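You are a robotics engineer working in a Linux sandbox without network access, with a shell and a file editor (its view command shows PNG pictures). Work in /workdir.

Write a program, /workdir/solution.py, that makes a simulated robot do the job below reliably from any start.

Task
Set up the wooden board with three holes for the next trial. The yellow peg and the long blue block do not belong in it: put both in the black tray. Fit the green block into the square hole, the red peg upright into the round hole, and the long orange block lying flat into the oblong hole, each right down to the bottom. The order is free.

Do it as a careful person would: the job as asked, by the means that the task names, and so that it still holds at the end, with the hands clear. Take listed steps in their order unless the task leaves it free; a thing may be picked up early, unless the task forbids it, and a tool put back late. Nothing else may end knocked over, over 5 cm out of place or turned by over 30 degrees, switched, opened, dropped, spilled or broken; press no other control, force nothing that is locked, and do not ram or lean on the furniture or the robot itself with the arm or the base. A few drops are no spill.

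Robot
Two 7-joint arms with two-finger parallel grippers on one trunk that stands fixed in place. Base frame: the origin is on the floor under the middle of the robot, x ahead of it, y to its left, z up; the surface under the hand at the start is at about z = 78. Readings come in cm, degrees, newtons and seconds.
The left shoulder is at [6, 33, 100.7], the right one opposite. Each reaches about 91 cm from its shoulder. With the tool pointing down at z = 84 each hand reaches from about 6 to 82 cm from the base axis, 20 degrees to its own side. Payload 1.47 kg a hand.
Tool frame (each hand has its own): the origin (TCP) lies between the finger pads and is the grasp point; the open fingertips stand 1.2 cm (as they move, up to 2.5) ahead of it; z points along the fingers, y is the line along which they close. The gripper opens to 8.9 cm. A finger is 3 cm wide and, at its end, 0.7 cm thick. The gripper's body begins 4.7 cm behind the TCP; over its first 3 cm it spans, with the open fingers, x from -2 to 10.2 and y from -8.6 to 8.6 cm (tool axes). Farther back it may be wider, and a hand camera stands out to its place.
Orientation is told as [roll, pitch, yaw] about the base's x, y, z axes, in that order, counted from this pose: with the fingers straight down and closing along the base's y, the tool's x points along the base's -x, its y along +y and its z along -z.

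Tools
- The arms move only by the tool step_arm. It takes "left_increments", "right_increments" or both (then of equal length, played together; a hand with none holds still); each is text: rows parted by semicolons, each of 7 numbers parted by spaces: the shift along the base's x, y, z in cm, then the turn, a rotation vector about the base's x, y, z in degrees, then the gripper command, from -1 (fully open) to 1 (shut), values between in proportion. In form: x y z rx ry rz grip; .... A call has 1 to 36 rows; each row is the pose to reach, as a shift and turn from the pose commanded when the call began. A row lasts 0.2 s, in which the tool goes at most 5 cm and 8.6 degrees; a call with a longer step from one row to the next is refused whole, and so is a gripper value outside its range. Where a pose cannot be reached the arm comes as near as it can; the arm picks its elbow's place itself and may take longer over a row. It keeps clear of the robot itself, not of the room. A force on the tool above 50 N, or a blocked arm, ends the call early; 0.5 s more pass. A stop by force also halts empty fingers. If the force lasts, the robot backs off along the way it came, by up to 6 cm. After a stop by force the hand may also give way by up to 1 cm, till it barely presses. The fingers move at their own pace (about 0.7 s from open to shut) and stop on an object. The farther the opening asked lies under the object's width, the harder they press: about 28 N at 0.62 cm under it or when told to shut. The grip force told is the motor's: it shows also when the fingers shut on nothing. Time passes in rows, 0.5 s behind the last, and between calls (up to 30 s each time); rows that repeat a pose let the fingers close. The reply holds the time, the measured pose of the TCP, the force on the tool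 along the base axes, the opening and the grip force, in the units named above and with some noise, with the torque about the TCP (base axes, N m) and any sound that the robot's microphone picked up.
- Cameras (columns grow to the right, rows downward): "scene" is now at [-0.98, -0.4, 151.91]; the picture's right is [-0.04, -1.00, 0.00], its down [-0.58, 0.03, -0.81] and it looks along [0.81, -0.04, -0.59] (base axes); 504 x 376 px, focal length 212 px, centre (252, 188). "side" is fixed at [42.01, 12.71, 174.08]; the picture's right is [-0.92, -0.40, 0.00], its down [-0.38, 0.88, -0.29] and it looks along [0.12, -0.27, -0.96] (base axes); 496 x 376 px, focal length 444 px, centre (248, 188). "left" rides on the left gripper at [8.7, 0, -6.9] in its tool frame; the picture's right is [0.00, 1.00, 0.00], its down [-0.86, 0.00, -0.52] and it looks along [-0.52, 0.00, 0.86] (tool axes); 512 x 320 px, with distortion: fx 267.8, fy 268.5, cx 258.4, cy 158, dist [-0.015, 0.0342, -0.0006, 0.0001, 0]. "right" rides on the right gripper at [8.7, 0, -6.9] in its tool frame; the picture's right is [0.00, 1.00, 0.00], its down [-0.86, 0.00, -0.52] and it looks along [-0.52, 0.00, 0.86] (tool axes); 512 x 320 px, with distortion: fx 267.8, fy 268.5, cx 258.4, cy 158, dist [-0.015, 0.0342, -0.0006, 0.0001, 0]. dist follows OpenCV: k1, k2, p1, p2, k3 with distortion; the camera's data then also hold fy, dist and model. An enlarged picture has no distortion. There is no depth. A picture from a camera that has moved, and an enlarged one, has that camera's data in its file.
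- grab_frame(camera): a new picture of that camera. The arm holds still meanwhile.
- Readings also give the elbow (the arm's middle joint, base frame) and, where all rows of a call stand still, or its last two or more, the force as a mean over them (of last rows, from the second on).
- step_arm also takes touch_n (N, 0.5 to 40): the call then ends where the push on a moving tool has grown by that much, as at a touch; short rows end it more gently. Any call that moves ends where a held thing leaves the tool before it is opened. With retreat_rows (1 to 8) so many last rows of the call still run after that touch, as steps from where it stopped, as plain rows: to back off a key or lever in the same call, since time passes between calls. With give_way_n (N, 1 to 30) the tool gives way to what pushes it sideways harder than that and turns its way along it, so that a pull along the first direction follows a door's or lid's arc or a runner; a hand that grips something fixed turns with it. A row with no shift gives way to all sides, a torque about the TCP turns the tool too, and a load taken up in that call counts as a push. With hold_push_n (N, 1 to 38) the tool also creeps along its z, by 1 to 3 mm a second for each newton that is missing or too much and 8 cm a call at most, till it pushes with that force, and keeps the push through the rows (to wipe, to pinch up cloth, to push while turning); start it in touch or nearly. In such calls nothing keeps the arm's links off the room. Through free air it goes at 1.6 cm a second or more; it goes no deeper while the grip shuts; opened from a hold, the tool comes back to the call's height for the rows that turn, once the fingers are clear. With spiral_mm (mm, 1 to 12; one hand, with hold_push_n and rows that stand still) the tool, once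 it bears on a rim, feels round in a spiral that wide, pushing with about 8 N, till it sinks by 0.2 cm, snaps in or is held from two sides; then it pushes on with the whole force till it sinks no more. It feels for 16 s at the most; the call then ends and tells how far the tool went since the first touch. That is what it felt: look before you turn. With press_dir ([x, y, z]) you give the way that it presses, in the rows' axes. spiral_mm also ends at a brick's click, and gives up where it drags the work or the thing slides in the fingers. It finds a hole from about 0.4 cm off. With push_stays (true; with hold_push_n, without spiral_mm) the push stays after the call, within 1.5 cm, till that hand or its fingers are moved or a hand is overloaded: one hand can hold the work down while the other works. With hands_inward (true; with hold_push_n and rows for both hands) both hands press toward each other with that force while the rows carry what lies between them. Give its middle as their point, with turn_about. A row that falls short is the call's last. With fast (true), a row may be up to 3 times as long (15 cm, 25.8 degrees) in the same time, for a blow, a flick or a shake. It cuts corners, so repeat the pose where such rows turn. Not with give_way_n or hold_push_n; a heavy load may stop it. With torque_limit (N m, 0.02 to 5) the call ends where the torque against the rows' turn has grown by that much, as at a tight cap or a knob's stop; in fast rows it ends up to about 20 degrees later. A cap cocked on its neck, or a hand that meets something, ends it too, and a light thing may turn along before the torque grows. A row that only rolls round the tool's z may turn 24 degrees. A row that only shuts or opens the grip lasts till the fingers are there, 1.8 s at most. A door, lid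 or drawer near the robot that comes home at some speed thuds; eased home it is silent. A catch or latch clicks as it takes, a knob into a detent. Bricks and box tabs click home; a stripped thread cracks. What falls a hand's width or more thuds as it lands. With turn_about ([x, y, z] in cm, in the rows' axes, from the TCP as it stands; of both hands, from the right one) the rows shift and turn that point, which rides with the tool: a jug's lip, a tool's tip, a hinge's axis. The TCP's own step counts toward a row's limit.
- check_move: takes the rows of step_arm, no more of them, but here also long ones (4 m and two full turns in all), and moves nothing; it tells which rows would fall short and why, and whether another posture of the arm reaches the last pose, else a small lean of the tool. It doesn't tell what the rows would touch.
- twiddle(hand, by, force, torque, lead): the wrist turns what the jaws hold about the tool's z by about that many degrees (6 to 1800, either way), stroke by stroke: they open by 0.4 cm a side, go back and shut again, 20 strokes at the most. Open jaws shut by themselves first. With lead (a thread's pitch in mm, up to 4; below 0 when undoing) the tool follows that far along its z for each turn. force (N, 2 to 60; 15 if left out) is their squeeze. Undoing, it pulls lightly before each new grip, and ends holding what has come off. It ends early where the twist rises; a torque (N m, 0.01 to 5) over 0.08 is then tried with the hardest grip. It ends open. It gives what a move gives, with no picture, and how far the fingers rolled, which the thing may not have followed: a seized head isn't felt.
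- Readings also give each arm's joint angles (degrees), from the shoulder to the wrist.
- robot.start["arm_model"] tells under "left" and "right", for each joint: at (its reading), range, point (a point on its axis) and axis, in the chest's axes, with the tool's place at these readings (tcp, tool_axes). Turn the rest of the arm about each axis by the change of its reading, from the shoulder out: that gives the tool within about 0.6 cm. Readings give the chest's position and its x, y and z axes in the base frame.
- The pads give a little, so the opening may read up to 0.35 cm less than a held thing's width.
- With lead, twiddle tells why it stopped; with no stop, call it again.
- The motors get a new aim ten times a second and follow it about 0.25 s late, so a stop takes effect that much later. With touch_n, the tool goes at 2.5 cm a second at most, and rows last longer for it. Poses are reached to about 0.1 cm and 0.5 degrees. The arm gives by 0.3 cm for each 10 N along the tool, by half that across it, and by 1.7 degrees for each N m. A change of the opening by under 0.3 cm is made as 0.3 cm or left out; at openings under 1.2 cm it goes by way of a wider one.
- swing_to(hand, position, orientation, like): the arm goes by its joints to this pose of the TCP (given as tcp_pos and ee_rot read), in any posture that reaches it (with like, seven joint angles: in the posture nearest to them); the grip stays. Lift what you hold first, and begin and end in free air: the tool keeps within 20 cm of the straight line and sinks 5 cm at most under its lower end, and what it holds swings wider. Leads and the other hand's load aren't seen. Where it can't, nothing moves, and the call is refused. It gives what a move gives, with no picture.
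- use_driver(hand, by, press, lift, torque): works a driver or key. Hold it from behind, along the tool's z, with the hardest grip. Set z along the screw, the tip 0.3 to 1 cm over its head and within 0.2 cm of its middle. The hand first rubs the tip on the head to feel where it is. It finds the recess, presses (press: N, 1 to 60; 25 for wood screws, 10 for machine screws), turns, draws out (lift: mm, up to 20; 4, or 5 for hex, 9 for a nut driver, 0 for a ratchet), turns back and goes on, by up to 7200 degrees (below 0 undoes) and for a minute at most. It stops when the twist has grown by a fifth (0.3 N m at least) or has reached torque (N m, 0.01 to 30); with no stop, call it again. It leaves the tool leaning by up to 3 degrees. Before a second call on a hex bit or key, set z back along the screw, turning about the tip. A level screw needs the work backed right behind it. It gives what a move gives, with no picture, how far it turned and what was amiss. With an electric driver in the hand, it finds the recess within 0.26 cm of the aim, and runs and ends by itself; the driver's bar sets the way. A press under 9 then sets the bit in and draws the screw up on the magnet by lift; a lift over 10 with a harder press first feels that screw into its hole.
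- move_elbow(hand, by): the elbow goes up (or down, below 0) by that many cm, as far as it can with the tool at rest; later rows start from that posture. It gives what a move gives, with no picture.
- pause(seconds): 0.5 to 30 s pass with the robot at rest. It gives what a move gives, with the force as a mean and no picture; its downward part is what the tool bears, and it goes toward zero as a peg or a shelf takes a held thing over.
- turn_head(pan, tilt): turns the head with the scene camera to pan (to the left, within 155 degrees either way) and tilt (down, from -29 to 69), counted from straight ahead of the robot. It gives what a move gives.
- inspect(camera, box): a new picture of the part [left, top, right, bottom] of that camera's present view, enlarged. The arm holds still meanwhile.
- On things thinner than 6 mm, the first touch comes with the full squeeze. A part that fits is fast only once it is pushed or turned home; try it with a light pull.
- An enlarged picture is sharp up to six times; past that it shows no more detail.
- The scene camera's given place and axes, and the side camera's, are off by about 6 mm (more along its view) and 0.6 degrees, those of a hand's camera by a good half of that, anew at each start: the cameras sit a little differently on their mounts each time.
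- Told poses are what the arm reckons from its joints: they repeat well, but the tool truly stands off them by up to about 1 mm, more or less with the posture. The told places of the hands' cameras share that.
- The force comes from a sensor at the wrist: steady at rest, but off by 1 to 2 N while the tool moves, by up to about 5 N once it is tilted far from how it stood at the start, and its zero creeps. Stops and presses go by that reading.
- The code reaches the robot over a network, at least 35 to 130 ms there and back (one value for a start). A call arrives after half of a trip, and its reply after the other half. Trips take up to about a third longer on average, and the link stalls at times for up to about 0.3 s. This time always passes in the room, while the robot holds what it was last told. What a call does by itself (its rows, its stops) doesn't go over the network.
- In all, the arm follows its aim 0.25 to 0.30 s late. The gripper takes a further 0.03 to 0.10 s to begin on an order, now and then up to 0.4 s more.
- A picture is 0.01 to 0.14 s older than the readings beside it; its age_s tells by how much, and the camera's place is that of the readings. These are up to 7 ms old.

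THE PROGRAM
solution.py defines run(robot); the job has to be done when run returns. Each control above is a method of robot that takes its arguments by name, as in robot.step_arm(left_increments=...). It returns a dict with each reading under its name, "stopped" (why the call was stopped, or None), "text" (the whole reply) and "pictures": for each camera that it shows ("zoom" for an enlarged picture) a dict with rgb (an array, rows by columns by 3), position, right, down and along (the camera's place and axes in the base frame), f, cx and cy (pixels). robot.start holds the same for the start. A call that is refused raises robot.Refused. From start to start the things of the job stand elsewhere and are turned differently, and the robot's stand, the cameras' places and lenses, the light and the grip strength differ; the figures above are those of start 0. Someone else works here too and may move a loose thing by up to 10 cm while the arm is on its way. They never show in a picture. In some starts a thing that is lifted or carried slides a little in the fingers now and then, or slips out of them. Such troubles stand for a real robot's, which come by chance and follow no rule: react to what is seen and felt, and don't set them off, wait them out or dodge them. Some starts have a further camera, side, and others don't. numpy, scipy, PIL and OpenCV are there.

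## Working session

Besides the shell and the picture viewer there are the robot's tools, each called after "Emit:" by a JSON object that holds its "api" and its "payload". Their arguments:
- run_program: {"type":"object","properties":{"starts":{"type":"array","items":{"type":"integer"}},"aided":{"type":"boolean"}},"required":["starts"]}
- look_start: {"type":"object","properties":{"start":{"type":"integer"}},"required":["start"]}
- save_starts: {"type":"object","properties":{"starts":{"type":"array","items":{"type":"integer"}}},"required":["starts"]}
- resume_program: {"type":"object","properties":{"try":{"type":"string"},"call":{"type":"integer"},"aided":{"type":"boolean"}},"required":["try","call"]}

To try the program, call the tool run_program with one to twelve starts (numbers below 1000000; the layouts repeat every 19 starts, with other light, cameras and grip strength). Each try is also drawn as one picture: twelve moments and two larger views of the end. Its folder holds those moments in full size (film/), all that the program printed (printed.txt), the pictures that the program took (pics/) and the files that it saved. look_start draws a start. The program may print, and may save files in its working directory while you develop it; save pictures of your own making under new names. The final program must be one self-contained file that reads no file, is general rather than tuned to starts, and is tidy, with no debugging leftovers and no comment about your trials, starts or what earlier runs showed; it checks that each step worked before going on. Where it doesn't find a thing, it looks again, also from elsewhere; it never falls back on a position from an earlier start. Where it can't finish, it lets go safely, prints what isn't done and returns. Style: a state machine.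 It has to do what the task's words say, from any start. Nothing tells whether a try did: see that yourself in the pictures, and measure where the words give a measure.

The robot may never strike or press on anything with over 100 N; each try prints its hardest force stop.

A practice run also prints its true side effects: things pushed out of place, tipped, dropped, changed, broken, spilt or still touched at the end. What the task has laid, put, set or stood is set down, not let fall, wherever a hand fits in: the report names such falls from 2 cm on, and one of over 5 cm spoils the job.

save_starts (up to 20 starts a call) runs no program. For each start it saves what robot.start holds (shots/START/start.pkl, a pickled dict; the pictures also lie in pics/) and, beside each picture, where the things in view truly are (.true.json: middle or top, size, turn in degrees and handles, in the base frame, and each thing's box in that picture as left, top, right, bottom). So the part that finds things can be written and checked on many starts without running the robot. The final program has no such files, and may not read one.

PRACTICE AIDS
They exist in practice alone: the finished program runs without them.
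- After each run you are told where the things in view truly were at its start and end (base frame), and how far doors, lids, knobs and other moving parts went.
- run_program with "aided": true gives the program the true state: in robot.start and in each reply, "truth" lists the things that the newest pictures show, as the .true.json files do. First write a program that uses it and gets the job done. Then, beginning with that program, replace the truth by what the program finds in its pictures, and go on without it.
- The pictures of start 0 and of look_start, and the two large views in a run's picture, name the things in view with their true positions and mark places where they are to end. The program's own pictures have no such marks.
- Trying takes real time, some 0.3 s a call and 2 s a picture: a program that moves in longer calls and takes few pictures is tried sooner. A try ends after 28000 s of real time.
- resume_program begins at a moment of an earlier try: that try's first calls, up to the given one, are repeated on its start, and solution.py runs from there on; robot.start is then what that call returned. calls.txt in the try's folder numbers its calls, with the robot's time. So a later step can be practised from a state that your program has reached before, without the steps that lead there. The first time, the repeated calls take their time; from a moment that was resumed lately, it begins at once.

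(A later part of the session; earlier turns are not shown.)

View /workdir/m0.png

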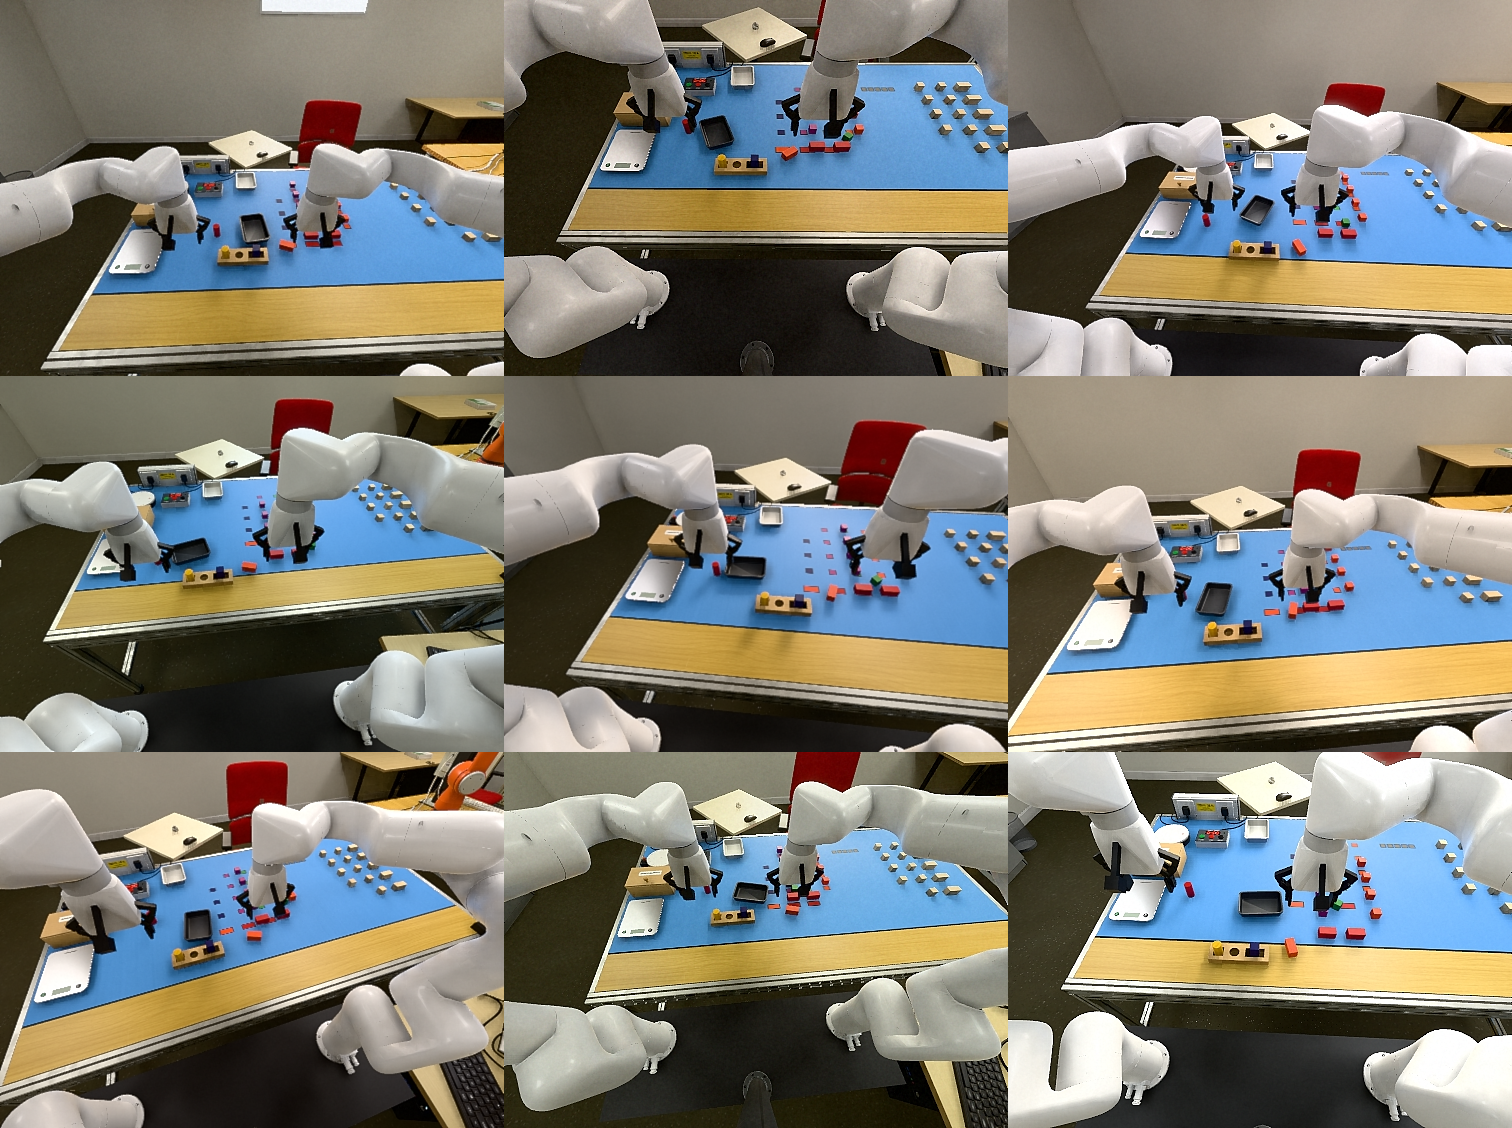

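```bash
cd /workdir; python3 -c "
import cv2,numpy as np
for cam in ['side','right','left']:
  for n,ss in enumerate([range(0,9),range(9,18)]):
    ims=[cv2.imread(f'shots/{s}/pics/000_{cam}.png') for s in ss]
    cv2.imwrite(f'm{cam}{n}.png',np.vstack([np.hstack(ims[i*3:i*3+3]) for i in range(3)]))
"
```

```text
(no output)
```

View /workdir/mside0.png

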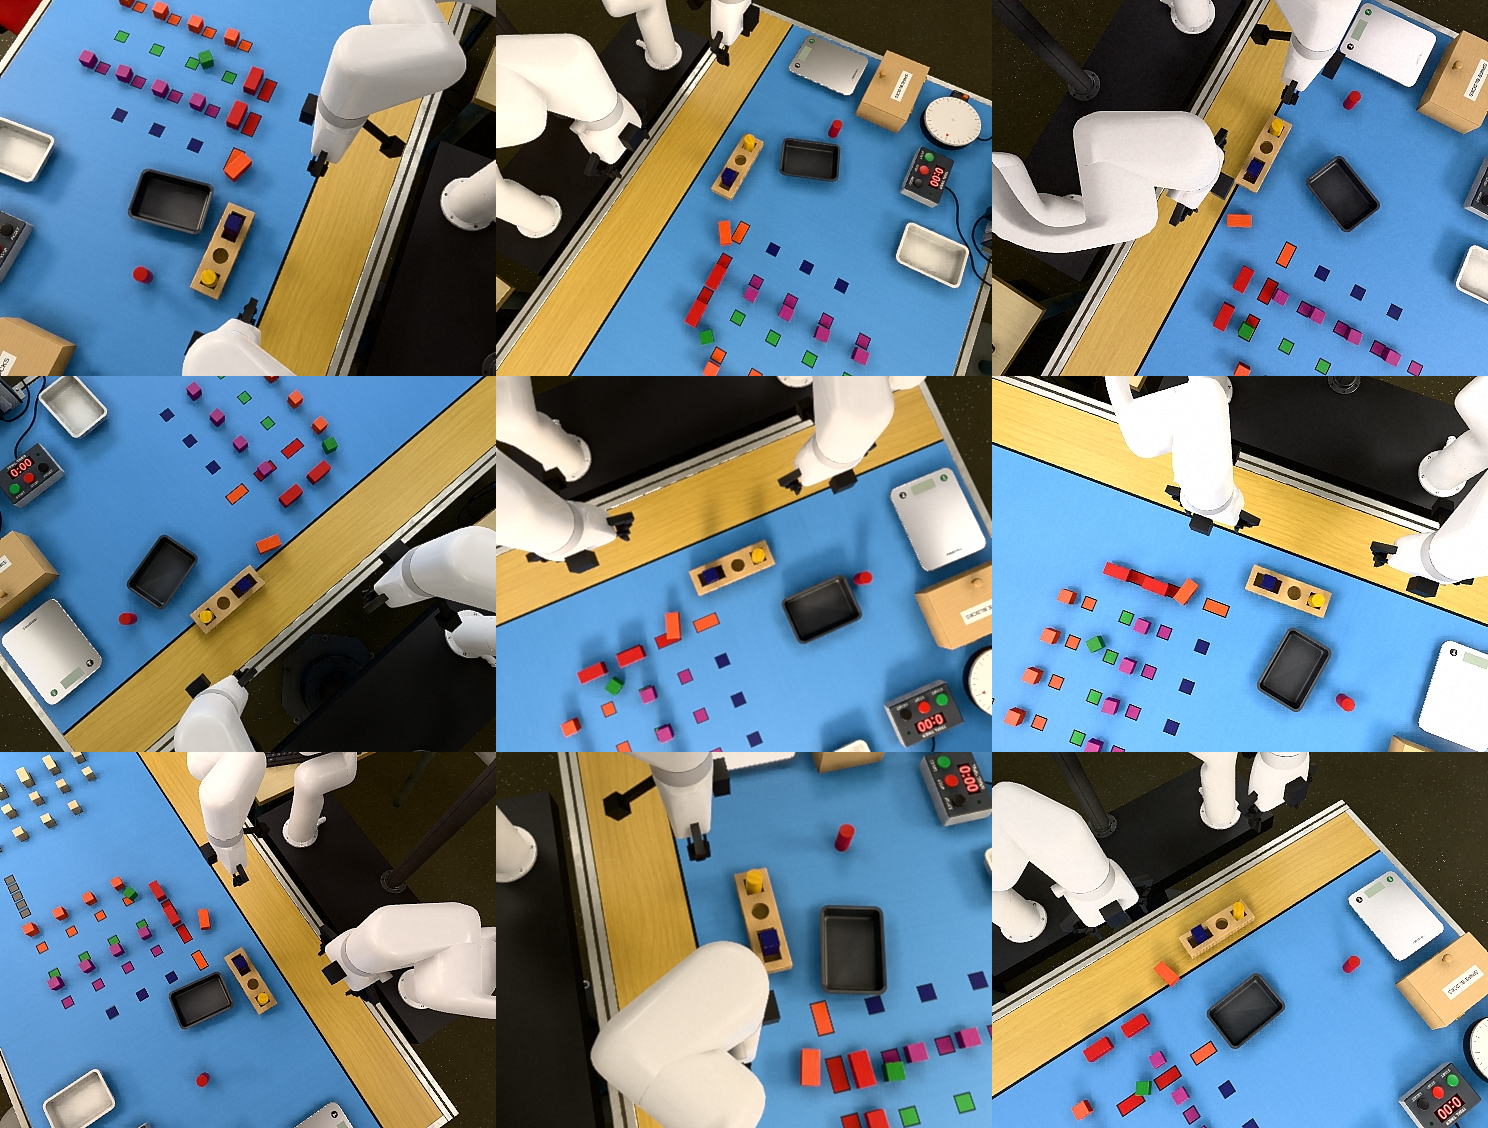

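View /workdir/mright0.png

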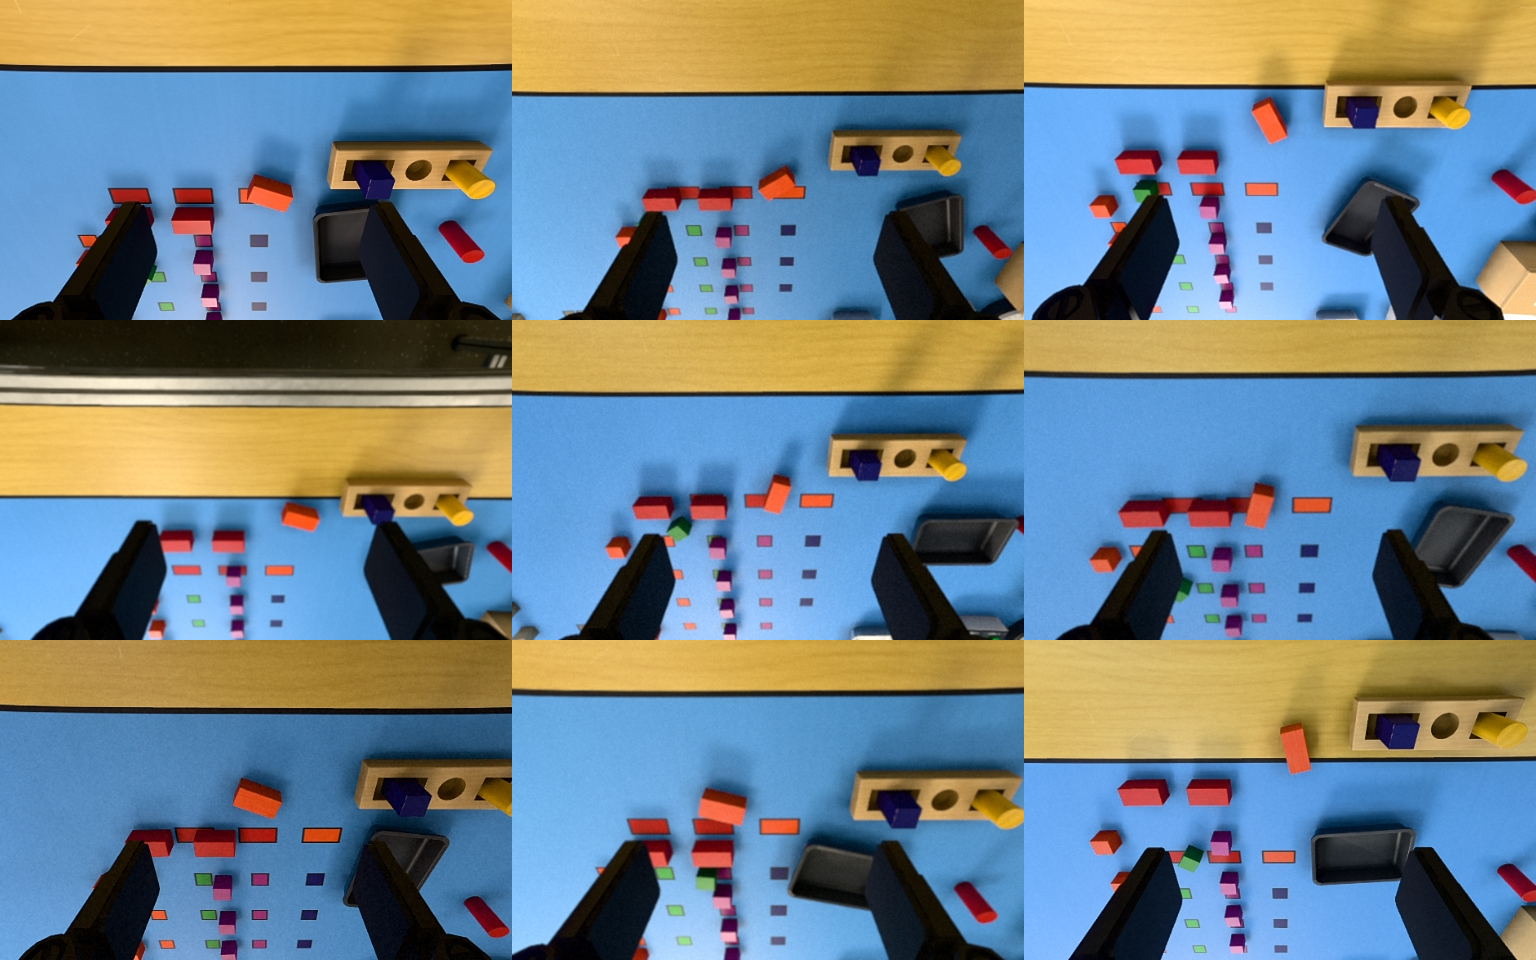

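View /workdir/mright1.png

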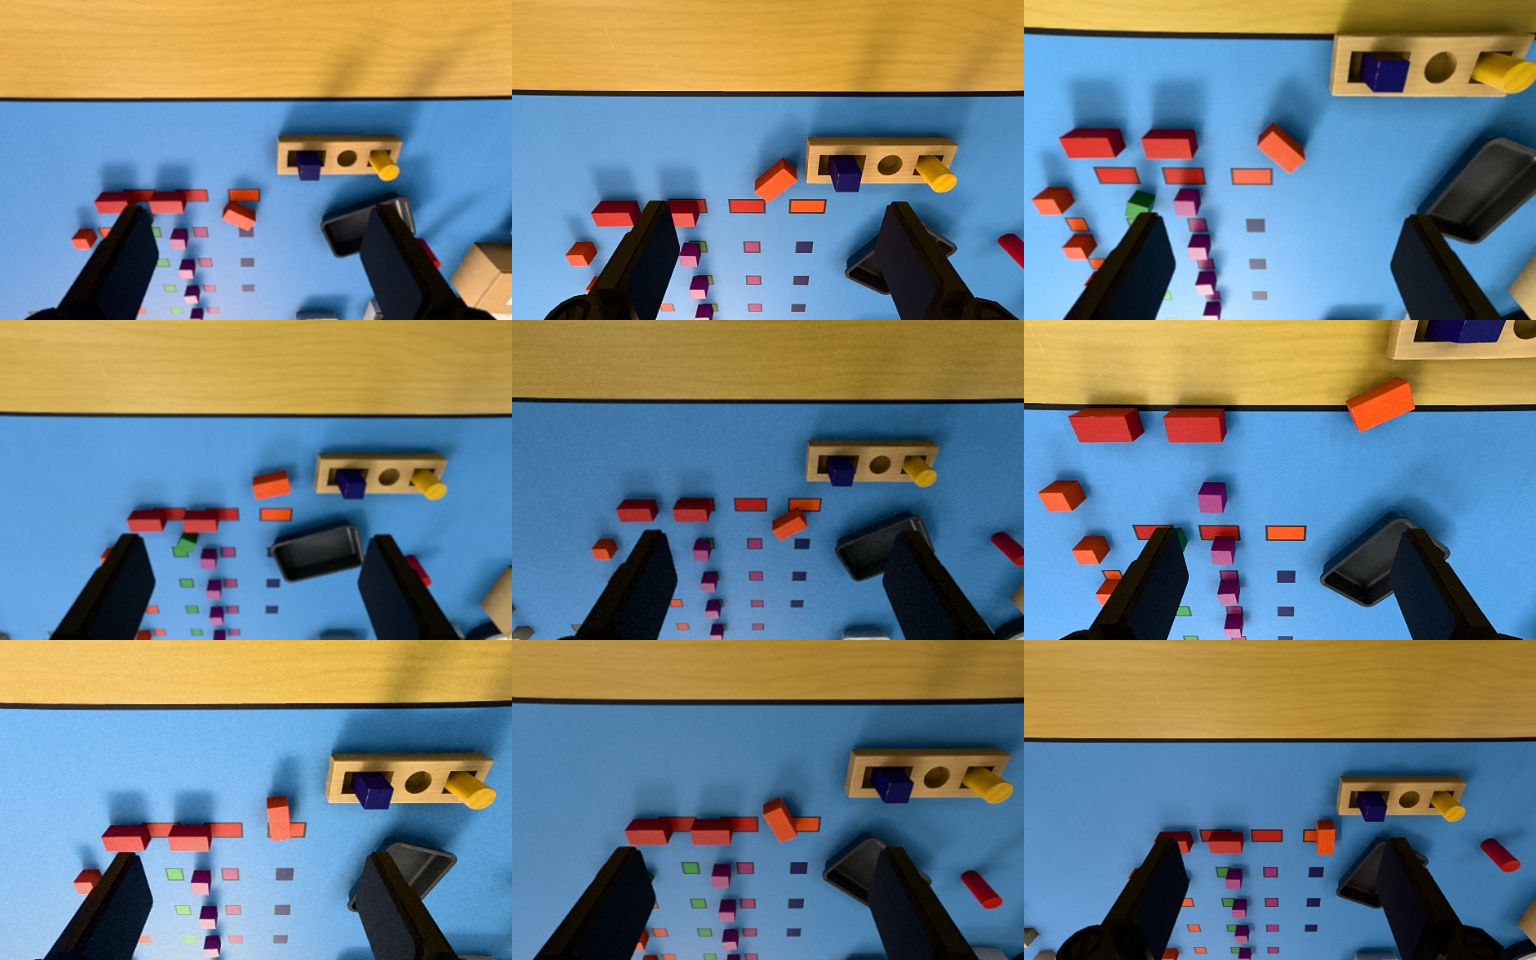

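```bash
cd /workdir; cat > t1.py <<'E'
import pickle,numpy as np
from scipy.spatial.transform import Rotation as Ro
np.set_printoptions(precision=3,suppress=True,linewidth=200)
R0=np.diag([-1.,1,-1])
for s in range(19):
    d=pickle.load(open(f'shots/{s}/start.pkl','rb'))
    o=[]
    for h in ['left','right']:
        R=Ro.from_euler('xyz',d[h+'_ee_rot'],degrees=True).as_matrix()@R0
        p=d['pictures'][h]
        o+=[R.T@(p['position']-d[h+'_tcp_pos']),R.T@p['along'],p['f'],p['cx'],p['cy'],d[h+'_joint angles'][6]]
    print(s,*o,d['pictures']['scene']['f'],d['pictures']['left']['dist'])
E
python3 t1.py
cat > solution.py <<'E'
import numpy as np, pickle
def show(tag,r):
    print('---',tag, [k for k in r if k not in robot_keys], {c:p['rgb'].shape for c,p in r.get('pictures',{}).items()})
    print(r['text'])
robot_keys=set()
def run(robot):
    robot_keys.update(robot.start)
    print([a for a in dir(robot) if not a.startswith('_')])
    r=robot.inspect(camera='right',box=[200,120,360,240]); show('inspect',r); print({k:v for k,v in r['pictures']['zoom'].items() if k!='rgb'})
    r=robot.inspect(camera='right',box=[0,0,512,320]); print(r['pictures']['zoom']['rgb'].shape,{k:v for k,v in r['pictures']['zoom'].items() if k!='rgb'})
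    r=robot.inspect(camera='scene',box=[180,180,380,290]); print(r['pictures']['zoom']['rgb'].shape,{k:v for k,v in r['pictures']['zoom'].items() if k!='rgb'})
    r=robot.grab_frame(camera='left'); show('grab',r)
    r=robot.check_move(right_increments='10 0 -10 0 0 0 -1; 45 -10 -20 0 0 0 -1'); show('check',r)
    r=robot.check_move(right_increments='0 0 0 0 0 90 -1; 0 0 0 0 0 170 -1'); show('check',r)
    r=robot.check_move(right_increments='0 0 0 0 0 -90 -1; 0 0 0 0 0 -170 -1'); show('check',r)
    r=robot.step_arm(right_increments=';'.join(f'0 0 {-4*i} 0 0 0 -1' for i in range(1,6))); show('step',r)
    for g in [-1,-0.5,-0.1,0.1,0.3,0.6,1]:
        r=robot.step_arm(right_increments=f'0 0 0 0 0 0 {g}')
        z=r['right_tcp_pos'][2]
        r=robot.step_arm(right_increments=';'.join(f'0 0 {-i*0.5} 0 0 0 {g}' for i in range(1,15)),touch_n=3)
        print(g,r['clock'],r['stopped'],r['right_tcp_pos'],r['right_wrist_force'],r['right_grip_width'],list(r.get('pictures',{})))
        if g==1: print(r['text'])
        r=robot.step_arm(right_increments=f'0 0 {z-r["right_tcp_pos"][2]:.2f} 0 0 0 {g}')
        print('   ',r['right_tcp_pos'])
        robot.grab_frame(camera='right')
    r=robot.step_arm(right_increments=';'.join(f'0 0 {4*i} 0 0 0 -1' for i in range(1,5)))
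    try:
        r=robot.swing_to(hand='right',position=[55,-25,100],orientation=[0,0,170]); show('swing',r)
    except robot.Refused as e: print('refused',e)
    r=robot.turn_head(pan=0,tilt=50); show('head',r)
E
```

```text
0 [ 8.602  0.03  -6.975] [-0.517  0.002  0.856] 267.8 258.4 158.0 -153.4 [ 8.69   0.065 -6.96 ] [-0.517  0.001  0.856] 267.8 258.4 158.0 -138.1 212.4 [-0.015  0.034 -0.001  0.     0.   ]
1 [ 8.63   0.055 -6.97 ] [-0.517 -0.001  0.856] 267.8 258.4 158.0 -156.4 [ 8.72   0.052 -6.98 ] [-0.516 -0.002  0.856] 267.8 258.4 158.0 -140.2 227.9 [-0.015  0.034 -0.001  0.     0.   ]
2 [ 8.73 -0.07 -6.96] [-0.517 -0.001  0.856] 267.8 258.4 158.0 -148.3 [ 8.63  -0.035 -6.94 ] [-0.517 -0.001  0.856] 267.8 258.4 158.0 -140.4 199.7 [-0.015  0.034 -0.001  0.     0.   ]
3 [ 8.61  -0.045 -6.94 ] [-0.516 -0.001  0.857] 267.8 258.4 158.0 -156.5 [ 8.64  0.02 -6.92] [-0.517 -0.001  0.856] 267.8 258.4 158.0 -139.9 220.5 [-0.015  0.034 -0.001  0.     0.   ]
4 [ 8.64 -0.09 -6.94] [-0.518  0.     0.856] 267.8 258.4 158.0 -153.3 [ 8.608  0.037 -6.955] [-0.517  0.001  0.856] 267.8 258.4 158.0 -139.5 233.3 [-0.015  0.034 -0.001  0.     0.   ]
5 [ 8.57  0.01 -6.94] [-0.517 -0.001  0.856] 267.8 258.4 158.0 -155.6 [ 8.63   0.085 -6.94 ] [-0.516  0.001  0.856] 267.8 258.4 158.0 -141.3 237.6 [-0.015  0.034 -0.001  0.     0.   ]
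6 [ 8.64  0.07 -6.99] [-0.517 -0.     0.856] 267.8 258.4 158.0 -139.2 [ 8.738  0.035 -6.935] [-0.518  0.002  0.856] 267.8 258.4 158.0 -138.1 213.8 [-0.015  0.034 -0.001  0.     0.   ]
7 [ 8.63   0.059 -7.   ] [-0.517  0.001  0.856] 267.8 258.4 158.0 -149.3 [ 8.71  0.07 -6.95] [-0.517  0.001  0.856] 267.8 258.4 158.0 -140.2 190.0 [-0.015  0.034 -0.001  0.     0.   ]
8 [ 8.602 -0.02  -6.935] [-0.517 -0.001  0.856] 267.8 258.4 158.0 -143.6 [ 8.618  0.065 -6.955] [-0.516 -0.     0.857] 267.8 258.4 158.0 -141.5 244.9 [-0.015  0.034 -0.001  0.     0.   ]
9 [ 8.598 -0.09  -6.915] [-0.517  0.002  0.856] 267.8 258.4 158.0 -141.8 [ 8.59  0.02 -6.94] [-0.517  0.001  0.856] 267.8 258.4 158.0 -137.9 216.9 [-0.015  0.034 -0.001  0.     0.   ]
10 [ 8.62   0.055 -6.96 ] [-0.517 -0.     0.856] 267.8 258.4 158.0 -144.7 [ 8.71   0.015 -6.94 ] [-0.518  0.001  0.856] 267.8 258.4 158.0 -135.1 206.4 [-0.015  0.034 -0.001  0.     0.   ]
11 [ 8.658  0.105 -6.955] [-0.516  0.     0.857] 267.8 258.4 158.0 -138.1 [ 8.73   0.007 -6.93 ] [-0.517 -0.     0.856] 267.8 258.4 158.0 -150.2 245.3 [-0.015  0.034 -0.001  0.     0.   ]
12 [ 8.72  -0.005 -6.95 ] [-0.517  0.002  0.856] 267.8 258.4 158.0 -142.2 [ 8.668 -0.038 -6.955] [-0.516  0.001  0.857] 267.8 258.4 158.0 -138.0 190.3 [-0.015  0.034 -0.001  0.     0.   ]
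13 [ 8.76  0.04 -6.95] [-0.518 -0.     0.855] 267.8 258.4 158.0 -150.7 [ 8.688 -0.065 -6.945] [-0.518  0.001  0.855] 267.8 258.4 158.0 -139.6 192.9 [-0.015  0.034 -0.001  0.     0.   ]
14 [ 8.658 -0.089 -6.945] [-0.517 -0.001  0.856] 267.8 258.4 158.0 -135.8 [ 8.59  0.01 -6.96] [-0.517 -0.     0.856] 267.8 258.4 158.0 -149.8 247.9 [-0.015  0.034 -0.001  0.     0.   ]
15 [ 8.61 -0.05 -6.95] [-0.518  0.001  0.856] 267.8 258.4 158.0 -142.7 [ 8.59   0.035 -6.93 ] [-0.518  0.002  0.855] 267.8 258.4 158.0 -138.6 251.3 [-0.015  0.034 -0.001  0.     0.   ]
16 [ 8.72  -0.045 -6.95 ] [-0.518  0.001  0.856] 267.8 258.4 158.0 -139.2 [ 8.638 -0.068 -6.955] [-0.516 -0.     0.856] 267.8 258.4 158.0 -139.0 190.7 [-0.015  0.034 -0.001  0.     0.   ]
17 [ 8.738  0.    -6.955] [-0.517 -0.001  0.856] 267.8 258.4 158.0 -154.6 [ 8.658 -0.073 -6.955] [-0.517 -0.001  0.856] 267.8 258.4 158.0 -137.8 192.7 [-0.015  0.034 -0.001  0.     0.   ]
18 [ 8.71 -0.06 -6.96] [-0.518 -0.001  0.855] 267.8 258.4 158.0 -145.4 [ 8.58 -0.06 -6.95] [-0.517 -0.     0.856] 267.8 258.4 158.0 -138.9 192.0 [-0.015  0.034 -0.001  0.     0.   ]
```

Emit:
{"api": "run_program", "payload": {"starts": [0], "aided": true}}

```text
start 0: the program ran to its end; ended at 41 s after 39 calls; force stops 0; side effects: none; picture: runs/002_start0/film.png
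truly, at the start (base frame, cm): round peg middle [53.4, 6.8, 81.8], turned 180.0 degrees; tray top [68.2, -5.1, 78.4], turned -172.0 degrees; long blue block middle [53.4, -5.3, 81.8], turned 180.0 degrees; green block middle [76.7, -41.3, 79.5], turned -46.0 degrees; square hole top [53.4, 6.8, 78.8], turned 180.0 degrees; round peg middle [66.4, 11.6, 81.0], turned 139.0 degrees; round hole top [53.4, 1.5, 78.8], turned 180.0 degrees; long orange block middle [58.1, -18.5, 79.5], turned -21.0 degrees; oblong hole top [53.4, -5.3, 78.8], turned 180.0 degrees; block scale tare button middle [49.9, 36.5, 79.9], slid to -0.0 (shut 0.0, open 0.2); fitting board middle [53.4, 0.0, 79.3], turned 180.0 degrees; long red block middle [63.6, -30.4, 79.5], turned 180.0 degrees; block scale middle [58.5, 42.0, 78.9], turned -90.0 degrees; long red block middle [63.6, -40.4, 79.5], turned -179.0 degrees; scale power button middle [49.9, 47.5, 80.1], slid to -0.0 (shut 0.0, open 0.2); sorting tray middle [68.2, -5.1, 79.6], turned -172.0 degrees
truly, at the end (base frame, cm): round peg middle [53.4, 6.8, 81.8], turned 180.0 degrees; tray top [68.2, -5.1, 78.4], turned -172.0 degrees; long blue block middle [53.4, -5.3, 81.8], turned 180.0 degrees; green block middle [76.7, -41.3, 79.5], turned -46.0 degrees; square hole top [53.4, 6.8, 78.8], turned 180.0 degrees; round peg middle [66.4, 11.6, 81.0], turned 139.0 degrees; round hole top [53.4, 1.5, 78.8], turned 180.0 degrees; long orange block middle [58.1, -18.5, 79.5], turned -21.0 degrees; oblong hole top [53.4, -5.3, 78.8], turned 180.0 degrees; long red block middle [63.6, -30.4, 79.5], turned 180.0 degrees; long red block middle [63.6, -40.4, 79.5], turned -179.0 degrees; purple block middle [73.6, -29.9, 79.5], turned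 178.0 degrees; block scale tare button middle [49.9, 36.5, 79.9], slid to -0.0 (shut 0.0, open 0.2); fitting board middle [53.4, 0.0, 79.3], turned 180.0 degrees; sorting tray middle [68.2, -5.1, 79.6], turned -172.0 degrees; purple block middle [83.4, -29.6, 79.5], turned 179.0 degrees
truly, parts that move: block scale tare button slides from 0 (shut) to 2 (open) mm: -0 at the start, -0 to -0 on the way, -0 at the end; scale power button slides from 0 (shut) to 2 (open) mm: -0 at the start, -0 to -0 on the way, -0 at the end
s on the row's line, as far along as the tool got [41.67, -20.16, 80.41] [0.5, 0.3, 0.3] 0.0 []
clock: 33.4
left_tcp_pos: [42.96, 17.22, 102.91]
left_ee_rot: [0.0, 0.1, 0.0]
left_wrist_force: [0.0, 0.6, 0.1]
left_moment: [-0.09, 0.0, 0.0]
left_grip_width: 8.89
left_grasp_force: 0.0
left_joint angles: [39.4, -15.3, -14.4, 122.0, -3.9, 72.9, -153.4]
left_elbow: [4.68, 35.81, 130.31]
right_tcp_pos: [41.67, -20.16, 80.41]
right_ee_rot: [0.0, 0.0, -0.3]
right_wrist_force: [0.5, 0.3, 0.3]
right_moment: [-0.03, 0.02, -0.01]
right_grip_width: 0.0
right_grasp_force: 23.1
right_joint angles: [112.5, -10.1, -94.5, 146.7, -18.4, 33.9, -146.3]
right_elbow: [12.99, -36.12, 129.49]
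right joints allow a turn about the tool's z of: [330.0, -60.0]
chest position: [-0.01, 0.03, 100.7]
chest axes: [[1.0, 0.0, 0.0], [0.0, 1.0, 0.0], [0.0, 0.0, 1.0]]
head pan, tilt: [-2.5, 35.8]
stopped in row 9 (right hand): the force on the tool changed by as much as was asked; the commanded pose now lies on the row's line, as far along as the tool got
    [41.63, -20.15, 83.59]
--- swing [] {}
clock: 39.9
left_tcp_pos: [42.96, 17.21, 102.91]
left_ee_rot: [0.0, 0.1, 0.0]
left_wrist_force: [0.2, 0.2, 0.1]
left_moment: [-0.03, 0.03, 0.01]
left_grip_width: 8.89
left_grasp_force: 0.0
left_joint angles: [39.4, -15.3, -14.4, 122.0, -3.9, 72.9, -153.4]
left_elbow: [4.68, 35.81, 130.31]
right_tcp_pos: [54.98, -25.04, 100.05]
right_ee_rot: [0.0, -0.1, 169.9]
right_wrist_force: [-0.2, 0.0, -0.2]
right_moment: [0.0, -0.03, 0.0]
right_grip_width: 8.86
right_grasp_force: 0.0
right_joint angles: [26.6, 4.2, -18.0, 106.7, 1.4, 69.4, 18.3]
right_elbow: [13.1, -31.3, 129.6]
chest position: [-0.01, 0.03, 100.7]
chest axes: [[1.0, 0.0, 0.0], [0.0, 1.0, 0.0], [0.0, 0.0, 1.0]]
head pan, tilt: [-2.5, 35.8]
--- head [] {}
clock: 41.2
left_tcp_pos: [42.96, 17.21, 102.91]
left_ee_rot: [0.0, 0.1, 0.0]
left_wrist_force: [-0.1, 0.1, -0.2]
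left_moment: [-0.02, -0.01, 0.01]
left_grip_width: 8.89
left_grasp_force: 0.0
left_joint angles: [39.4, -15.3, -14.4, 122.0, -3.9, 72.9, -153.4]
left_elbow: [4.68, 35.81, 130.31]
right_tcp_pos: [54.98, -25.03, 100.02]
right_ee_rot: [0.1, -0.1, 170.0]
right_wrist_force: [-0.1, 0.0, -0.2]
right_moment: [0.0, -0.02, 0.0]
right_grip_width: 8.86
right_grasp_force: 0.1
right_joint angles: [26.7, 4.2, -18.0, 106.7, 1.3, 69.4, 18.2]
right_elbow: [13.1, -31.3, 129.6]
chest position: [-0.01, 0.03, 100.7]
chest axes: [[1.0, 0.0, 0.0], [0.0, 1.0, 0.0], [0.0, 0.0, 1.0]]
head pan, tilt: [0.0, 50.0]
```

```bash
cd /workdir; grep -vE '^(left_|chest|head|right_(mom|elb|gras|wrist)|clock)' runs/002_start0/printed.txt | cut -c1-700 | head -60; ls runs/002_start0 runs/002_start0/pics; head -c 600 runs/002_start0/calls.txt
```

```text
['Refused', 'start']
--- inspect ['2.67 times; it has an f, cx and cy of its own'] {'zoom': (320, 512, 3)}
2.67 times; it has an f, cx and cy of its own
{'position': array([ 32.96, -20.09, 110.71]), 'right': array([4.e-04, 1.e+00, 1.e-04]), 'down': array([ 8.562e-01, -4.000e-04,  5.167e-01]), 'along': array([ 0.5167, -0.    , -0.8562]), 'f': 714.8, 'cx': 198.1, 'cy': 101.1, 'age_s': 0.042}
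(320, 512, 3) {'position': array([ 32.96, -20.08, 110.71]), 'right': array([-0.,  1.,  0.]), 'down': array([ 0.8562, -0.    ,  0.5167]), 'along': array([ 0.5167, -0.    , -0.8562]), 'f': 268.2, 'cx': 258.1, 'cy': 157.7, 'age_s': 0.022}
(376, 504, 3) {'position': array([ -0.98,  -0.4 , 151.91]), 'right': array([-0.0432, -0.9991,  0.    ]), 'down': array([-0.5849,  0.0253, -0.8107]), 'along': array([ 0.81  , -0.035 , -0.5854]), 'f': 535.3, 'cx': 181.4, 'cy': 69.6, 'age_s': 0.049}
--- grab ['taken'] {'left': (320, 512, 3)}
taken
--- check ['right hand would fall short'] {}
right hand would fall short: row 2 (row 2: joint 1 at its end (1 is at the shoulder); short by 9.9 cm and 0.0 degrees; no clear posture reaches the last pose from here)
--- check ['right hand would fall short'] {}
right hand would fall short: row 1, 2 (row 1: the arm would meet the robot's body; short by 0.0 cm and 3.0 degrees; another posture of the arm reaches the last pose)
--- check ['every row is in reach'] {}
every row is in reach
--- step ["right joints allow a turn about the tool's z of"] {}
right_tcp_pos: [41.62, -20.15, 83.75]
right_ee_rot: [-0.1, 0.2, -0.1]
right_grip_width: 8.89
right_joint angles: [93.0, -15.4, -74.0, 145.0, -22.6, 41.8, -143.0]
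right joints allow a turn about the tool's z of: [330.0, -60.0]
-1 6.3 stopped in row 11 (right hand): the force on the tool changed by as much as was asked; the commanded pose now lies on the row's line, as far along as the tool got [41.64, -20.17, 79.19] [-0.1, 0.0, 1.8] 8.89 []
    [41.65, -20.15, 83.75]
-0.5 11.1 stopped in row 10 (right hand): the force on the tool changed by as much as was asked; the commanded pose now lies on the row's line, as far along as the tool got [41.67, -20.13, 79.95] [0.3, 0.3, 2.0] 6.7 []
    [41.66, -20.1, 83.68]
-0.1 15.6 stopped in row 9 (right hand): the force on the tool changed by as much as was asked; the commanded pose now lies on the row's line, as far along as the tool got [41.7, -20.21, 80.32] [0.1, -1.3, 2.0] 4.9 []
    [41.66, -20.08, 83.58]
0.1 20.0 stopped in row 9 (right hand): the force on the tool changed by as much as was asked; the commanded pose now lies on the row's line, as far along as the tool got [41.67, -20.15, 80.41] [-0.6, -0.2, 2.3] 3.96 []
    [41.63, -20.12, 83.66]
0.3 24.7 stopped in row 8 (right hand): the force on the tool changed by as much as was asked; the commanded pose now lies on the row's line, as far along as the tool got [41.7, -20.1, 80.49] [0.2, 0.0, 0.6] 3.1 []
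    [41.63, -20.13, 83.6]
0.6 29.0 stopped in row 8 (right hand): the force on the tool changed by as much as was asked; the commanded pose now lies on the row's line, as far along as the tool got [41.74, -20.1, 80.51] [0.4, -0.1, 0.7] 1.76 []
    [41.62, -20.13, 83.64]
1 33.4 stopped in row 9 (right hand): the force on the tool changed by as much as was asked; the commanded pose now lies on the row's line, as far along as the tool got [41.67, -20.16, 80.41] [0.5, 0.3, 0.3] 0.0 []
right_tcp_pos: [41.67, -20.16, 80.41]
right_ee_rot: [0.0, 0.0, -0.3]
right_grip_width: 0.0
right_joint angles: [112.5, -10.1, -94.5, 146.7, -18.4, 33.9, -146.3]
right joints allow a turn about the tool's z of: [330.0, -60.0]
stopped in row 9 (right hand): the force on the tool changed by as much as was asked; the commanded pose now lies on the row's line, as far along as the tool got
    [41.63, -20.15, 83.59]
--- swing [] {}
right_tcp_pos: [54.98, -25.04, 100.05]
right_ee_rot: [0.0, -0.1, 169.9]
right_grip_width: 8.86
right_joint angles: [26.6, 4.2, -18.0, 106.7, 1.4, 69.4, 18.3]
--- head [] {}
right_tcp_pos: [54.98, -25.03, 100.02]
right_ee_rot: [0.1, -0.1, 170.0]
right_grip_width: 8.86
right_joint angles: [26.7, 4.2, -18.0, 106.7, 1.3, 69.4, 18.2]
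runs/002_start0:
calls.txt
film
film.png
pics
printed.txt
solution.py

runs/002_start0/pics:
000_left.json
000_left.png
000_right.json
000_right.png
000_scene.json
000_scene.png
000_side.json
000_side.png
001_zoom.json
001_zoom.png
002_zoom.json
002_zoom.png
003_zoom.json
003_zoom.png
004_left.json
004_left.png
013_right.json
013_right.png
018_right.json
018_right.png
022_right.json
022_right.png
027_right.json
027_right.png
032_right.json
032_right.png
037_right.json
037_right.png
041_right.json
041_right.png
1 0.1 s inspect
2 0.4 s inspect
3 0.5 s inspect
4 0.6 s grab_frame
5 0.7 s check_move
6 0.9 s check_move
7 1.0 s check_move
8 2.7 s step_arm
9 3.5 s step_arm
10 6.3 s step_arm
11 7.3 s step_arm
12 7.4 s grab_frame
13 8.5 s step_arm
14 11.1 s step_arm
15 12.0 s step_arm
16 12.1 s grab_frame
17 13.1 s step_arm
18 15.6 s step_arm
19 16.4 s step_arm
20 16.5 s grab_frame
21 17.6 s step_arm
22 20.0 s step_arm
23 20.8 s step_arm
24 20.9 s grab_frame
25 22.4 s step_arm
26 24.7 s step_arm
27 25.6 s step_arm
28 25.7 s grab_frame
29 26.8 s step_arm
30 29.0 s step_arm
31 29.9 s step_arm
32 30.0 s grab_fra
```

```bash
cd /workdir; cat > mont.py <<'E'
import cv2,numpy as np,sys
out,cols,scale=sys.argv[1],int(sys.argv[2]),float(sys.argv[3])
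ims=[]
for f in sys.argv[4:]:
    i=cv2.imread(f); i=cv2.resize(i,None,fx=scale,fy=scale,interpolation=cv2.INTER_AREA if scale<1 else cv2.INTER_CUBIC)
    cv2.putText(i,f.split('/')[-1][:-4],(3,12),0,0.4,(255,255,255),1); ims.append(i)
h=max(i.shape[0] for i in ims); w=max(i.shape[1] for i in ims)
ims=[cv2.copyMakeBorder(i,0,h-i.shape[0],0,w-i.shape[1],0) for i in ims]
while len(ims)%cols: ims.append(np.zeros_like(ims[0]))
cv2.imwrite(out,np.vstack([np.hstack(ims[i:i+cols]) for i in range(0,len(ims),cols)]))
E
cd runs/002_start0/pics; python3 /workdir/mont.py /workdir/m.png 3 1 001_zoom.png 002_zoom.png 003_zoom.png 013_right.png 022_right.png 032_right.png; ls ../film
```

```text
00_0s.png
01_6s.png
02_6s.png
03_12s.png
04_18s.png
05_25s.png
06_25s.png
07_30s.png
08_36s.png
09_41s.png
10_41s.png
11_41s.png
```

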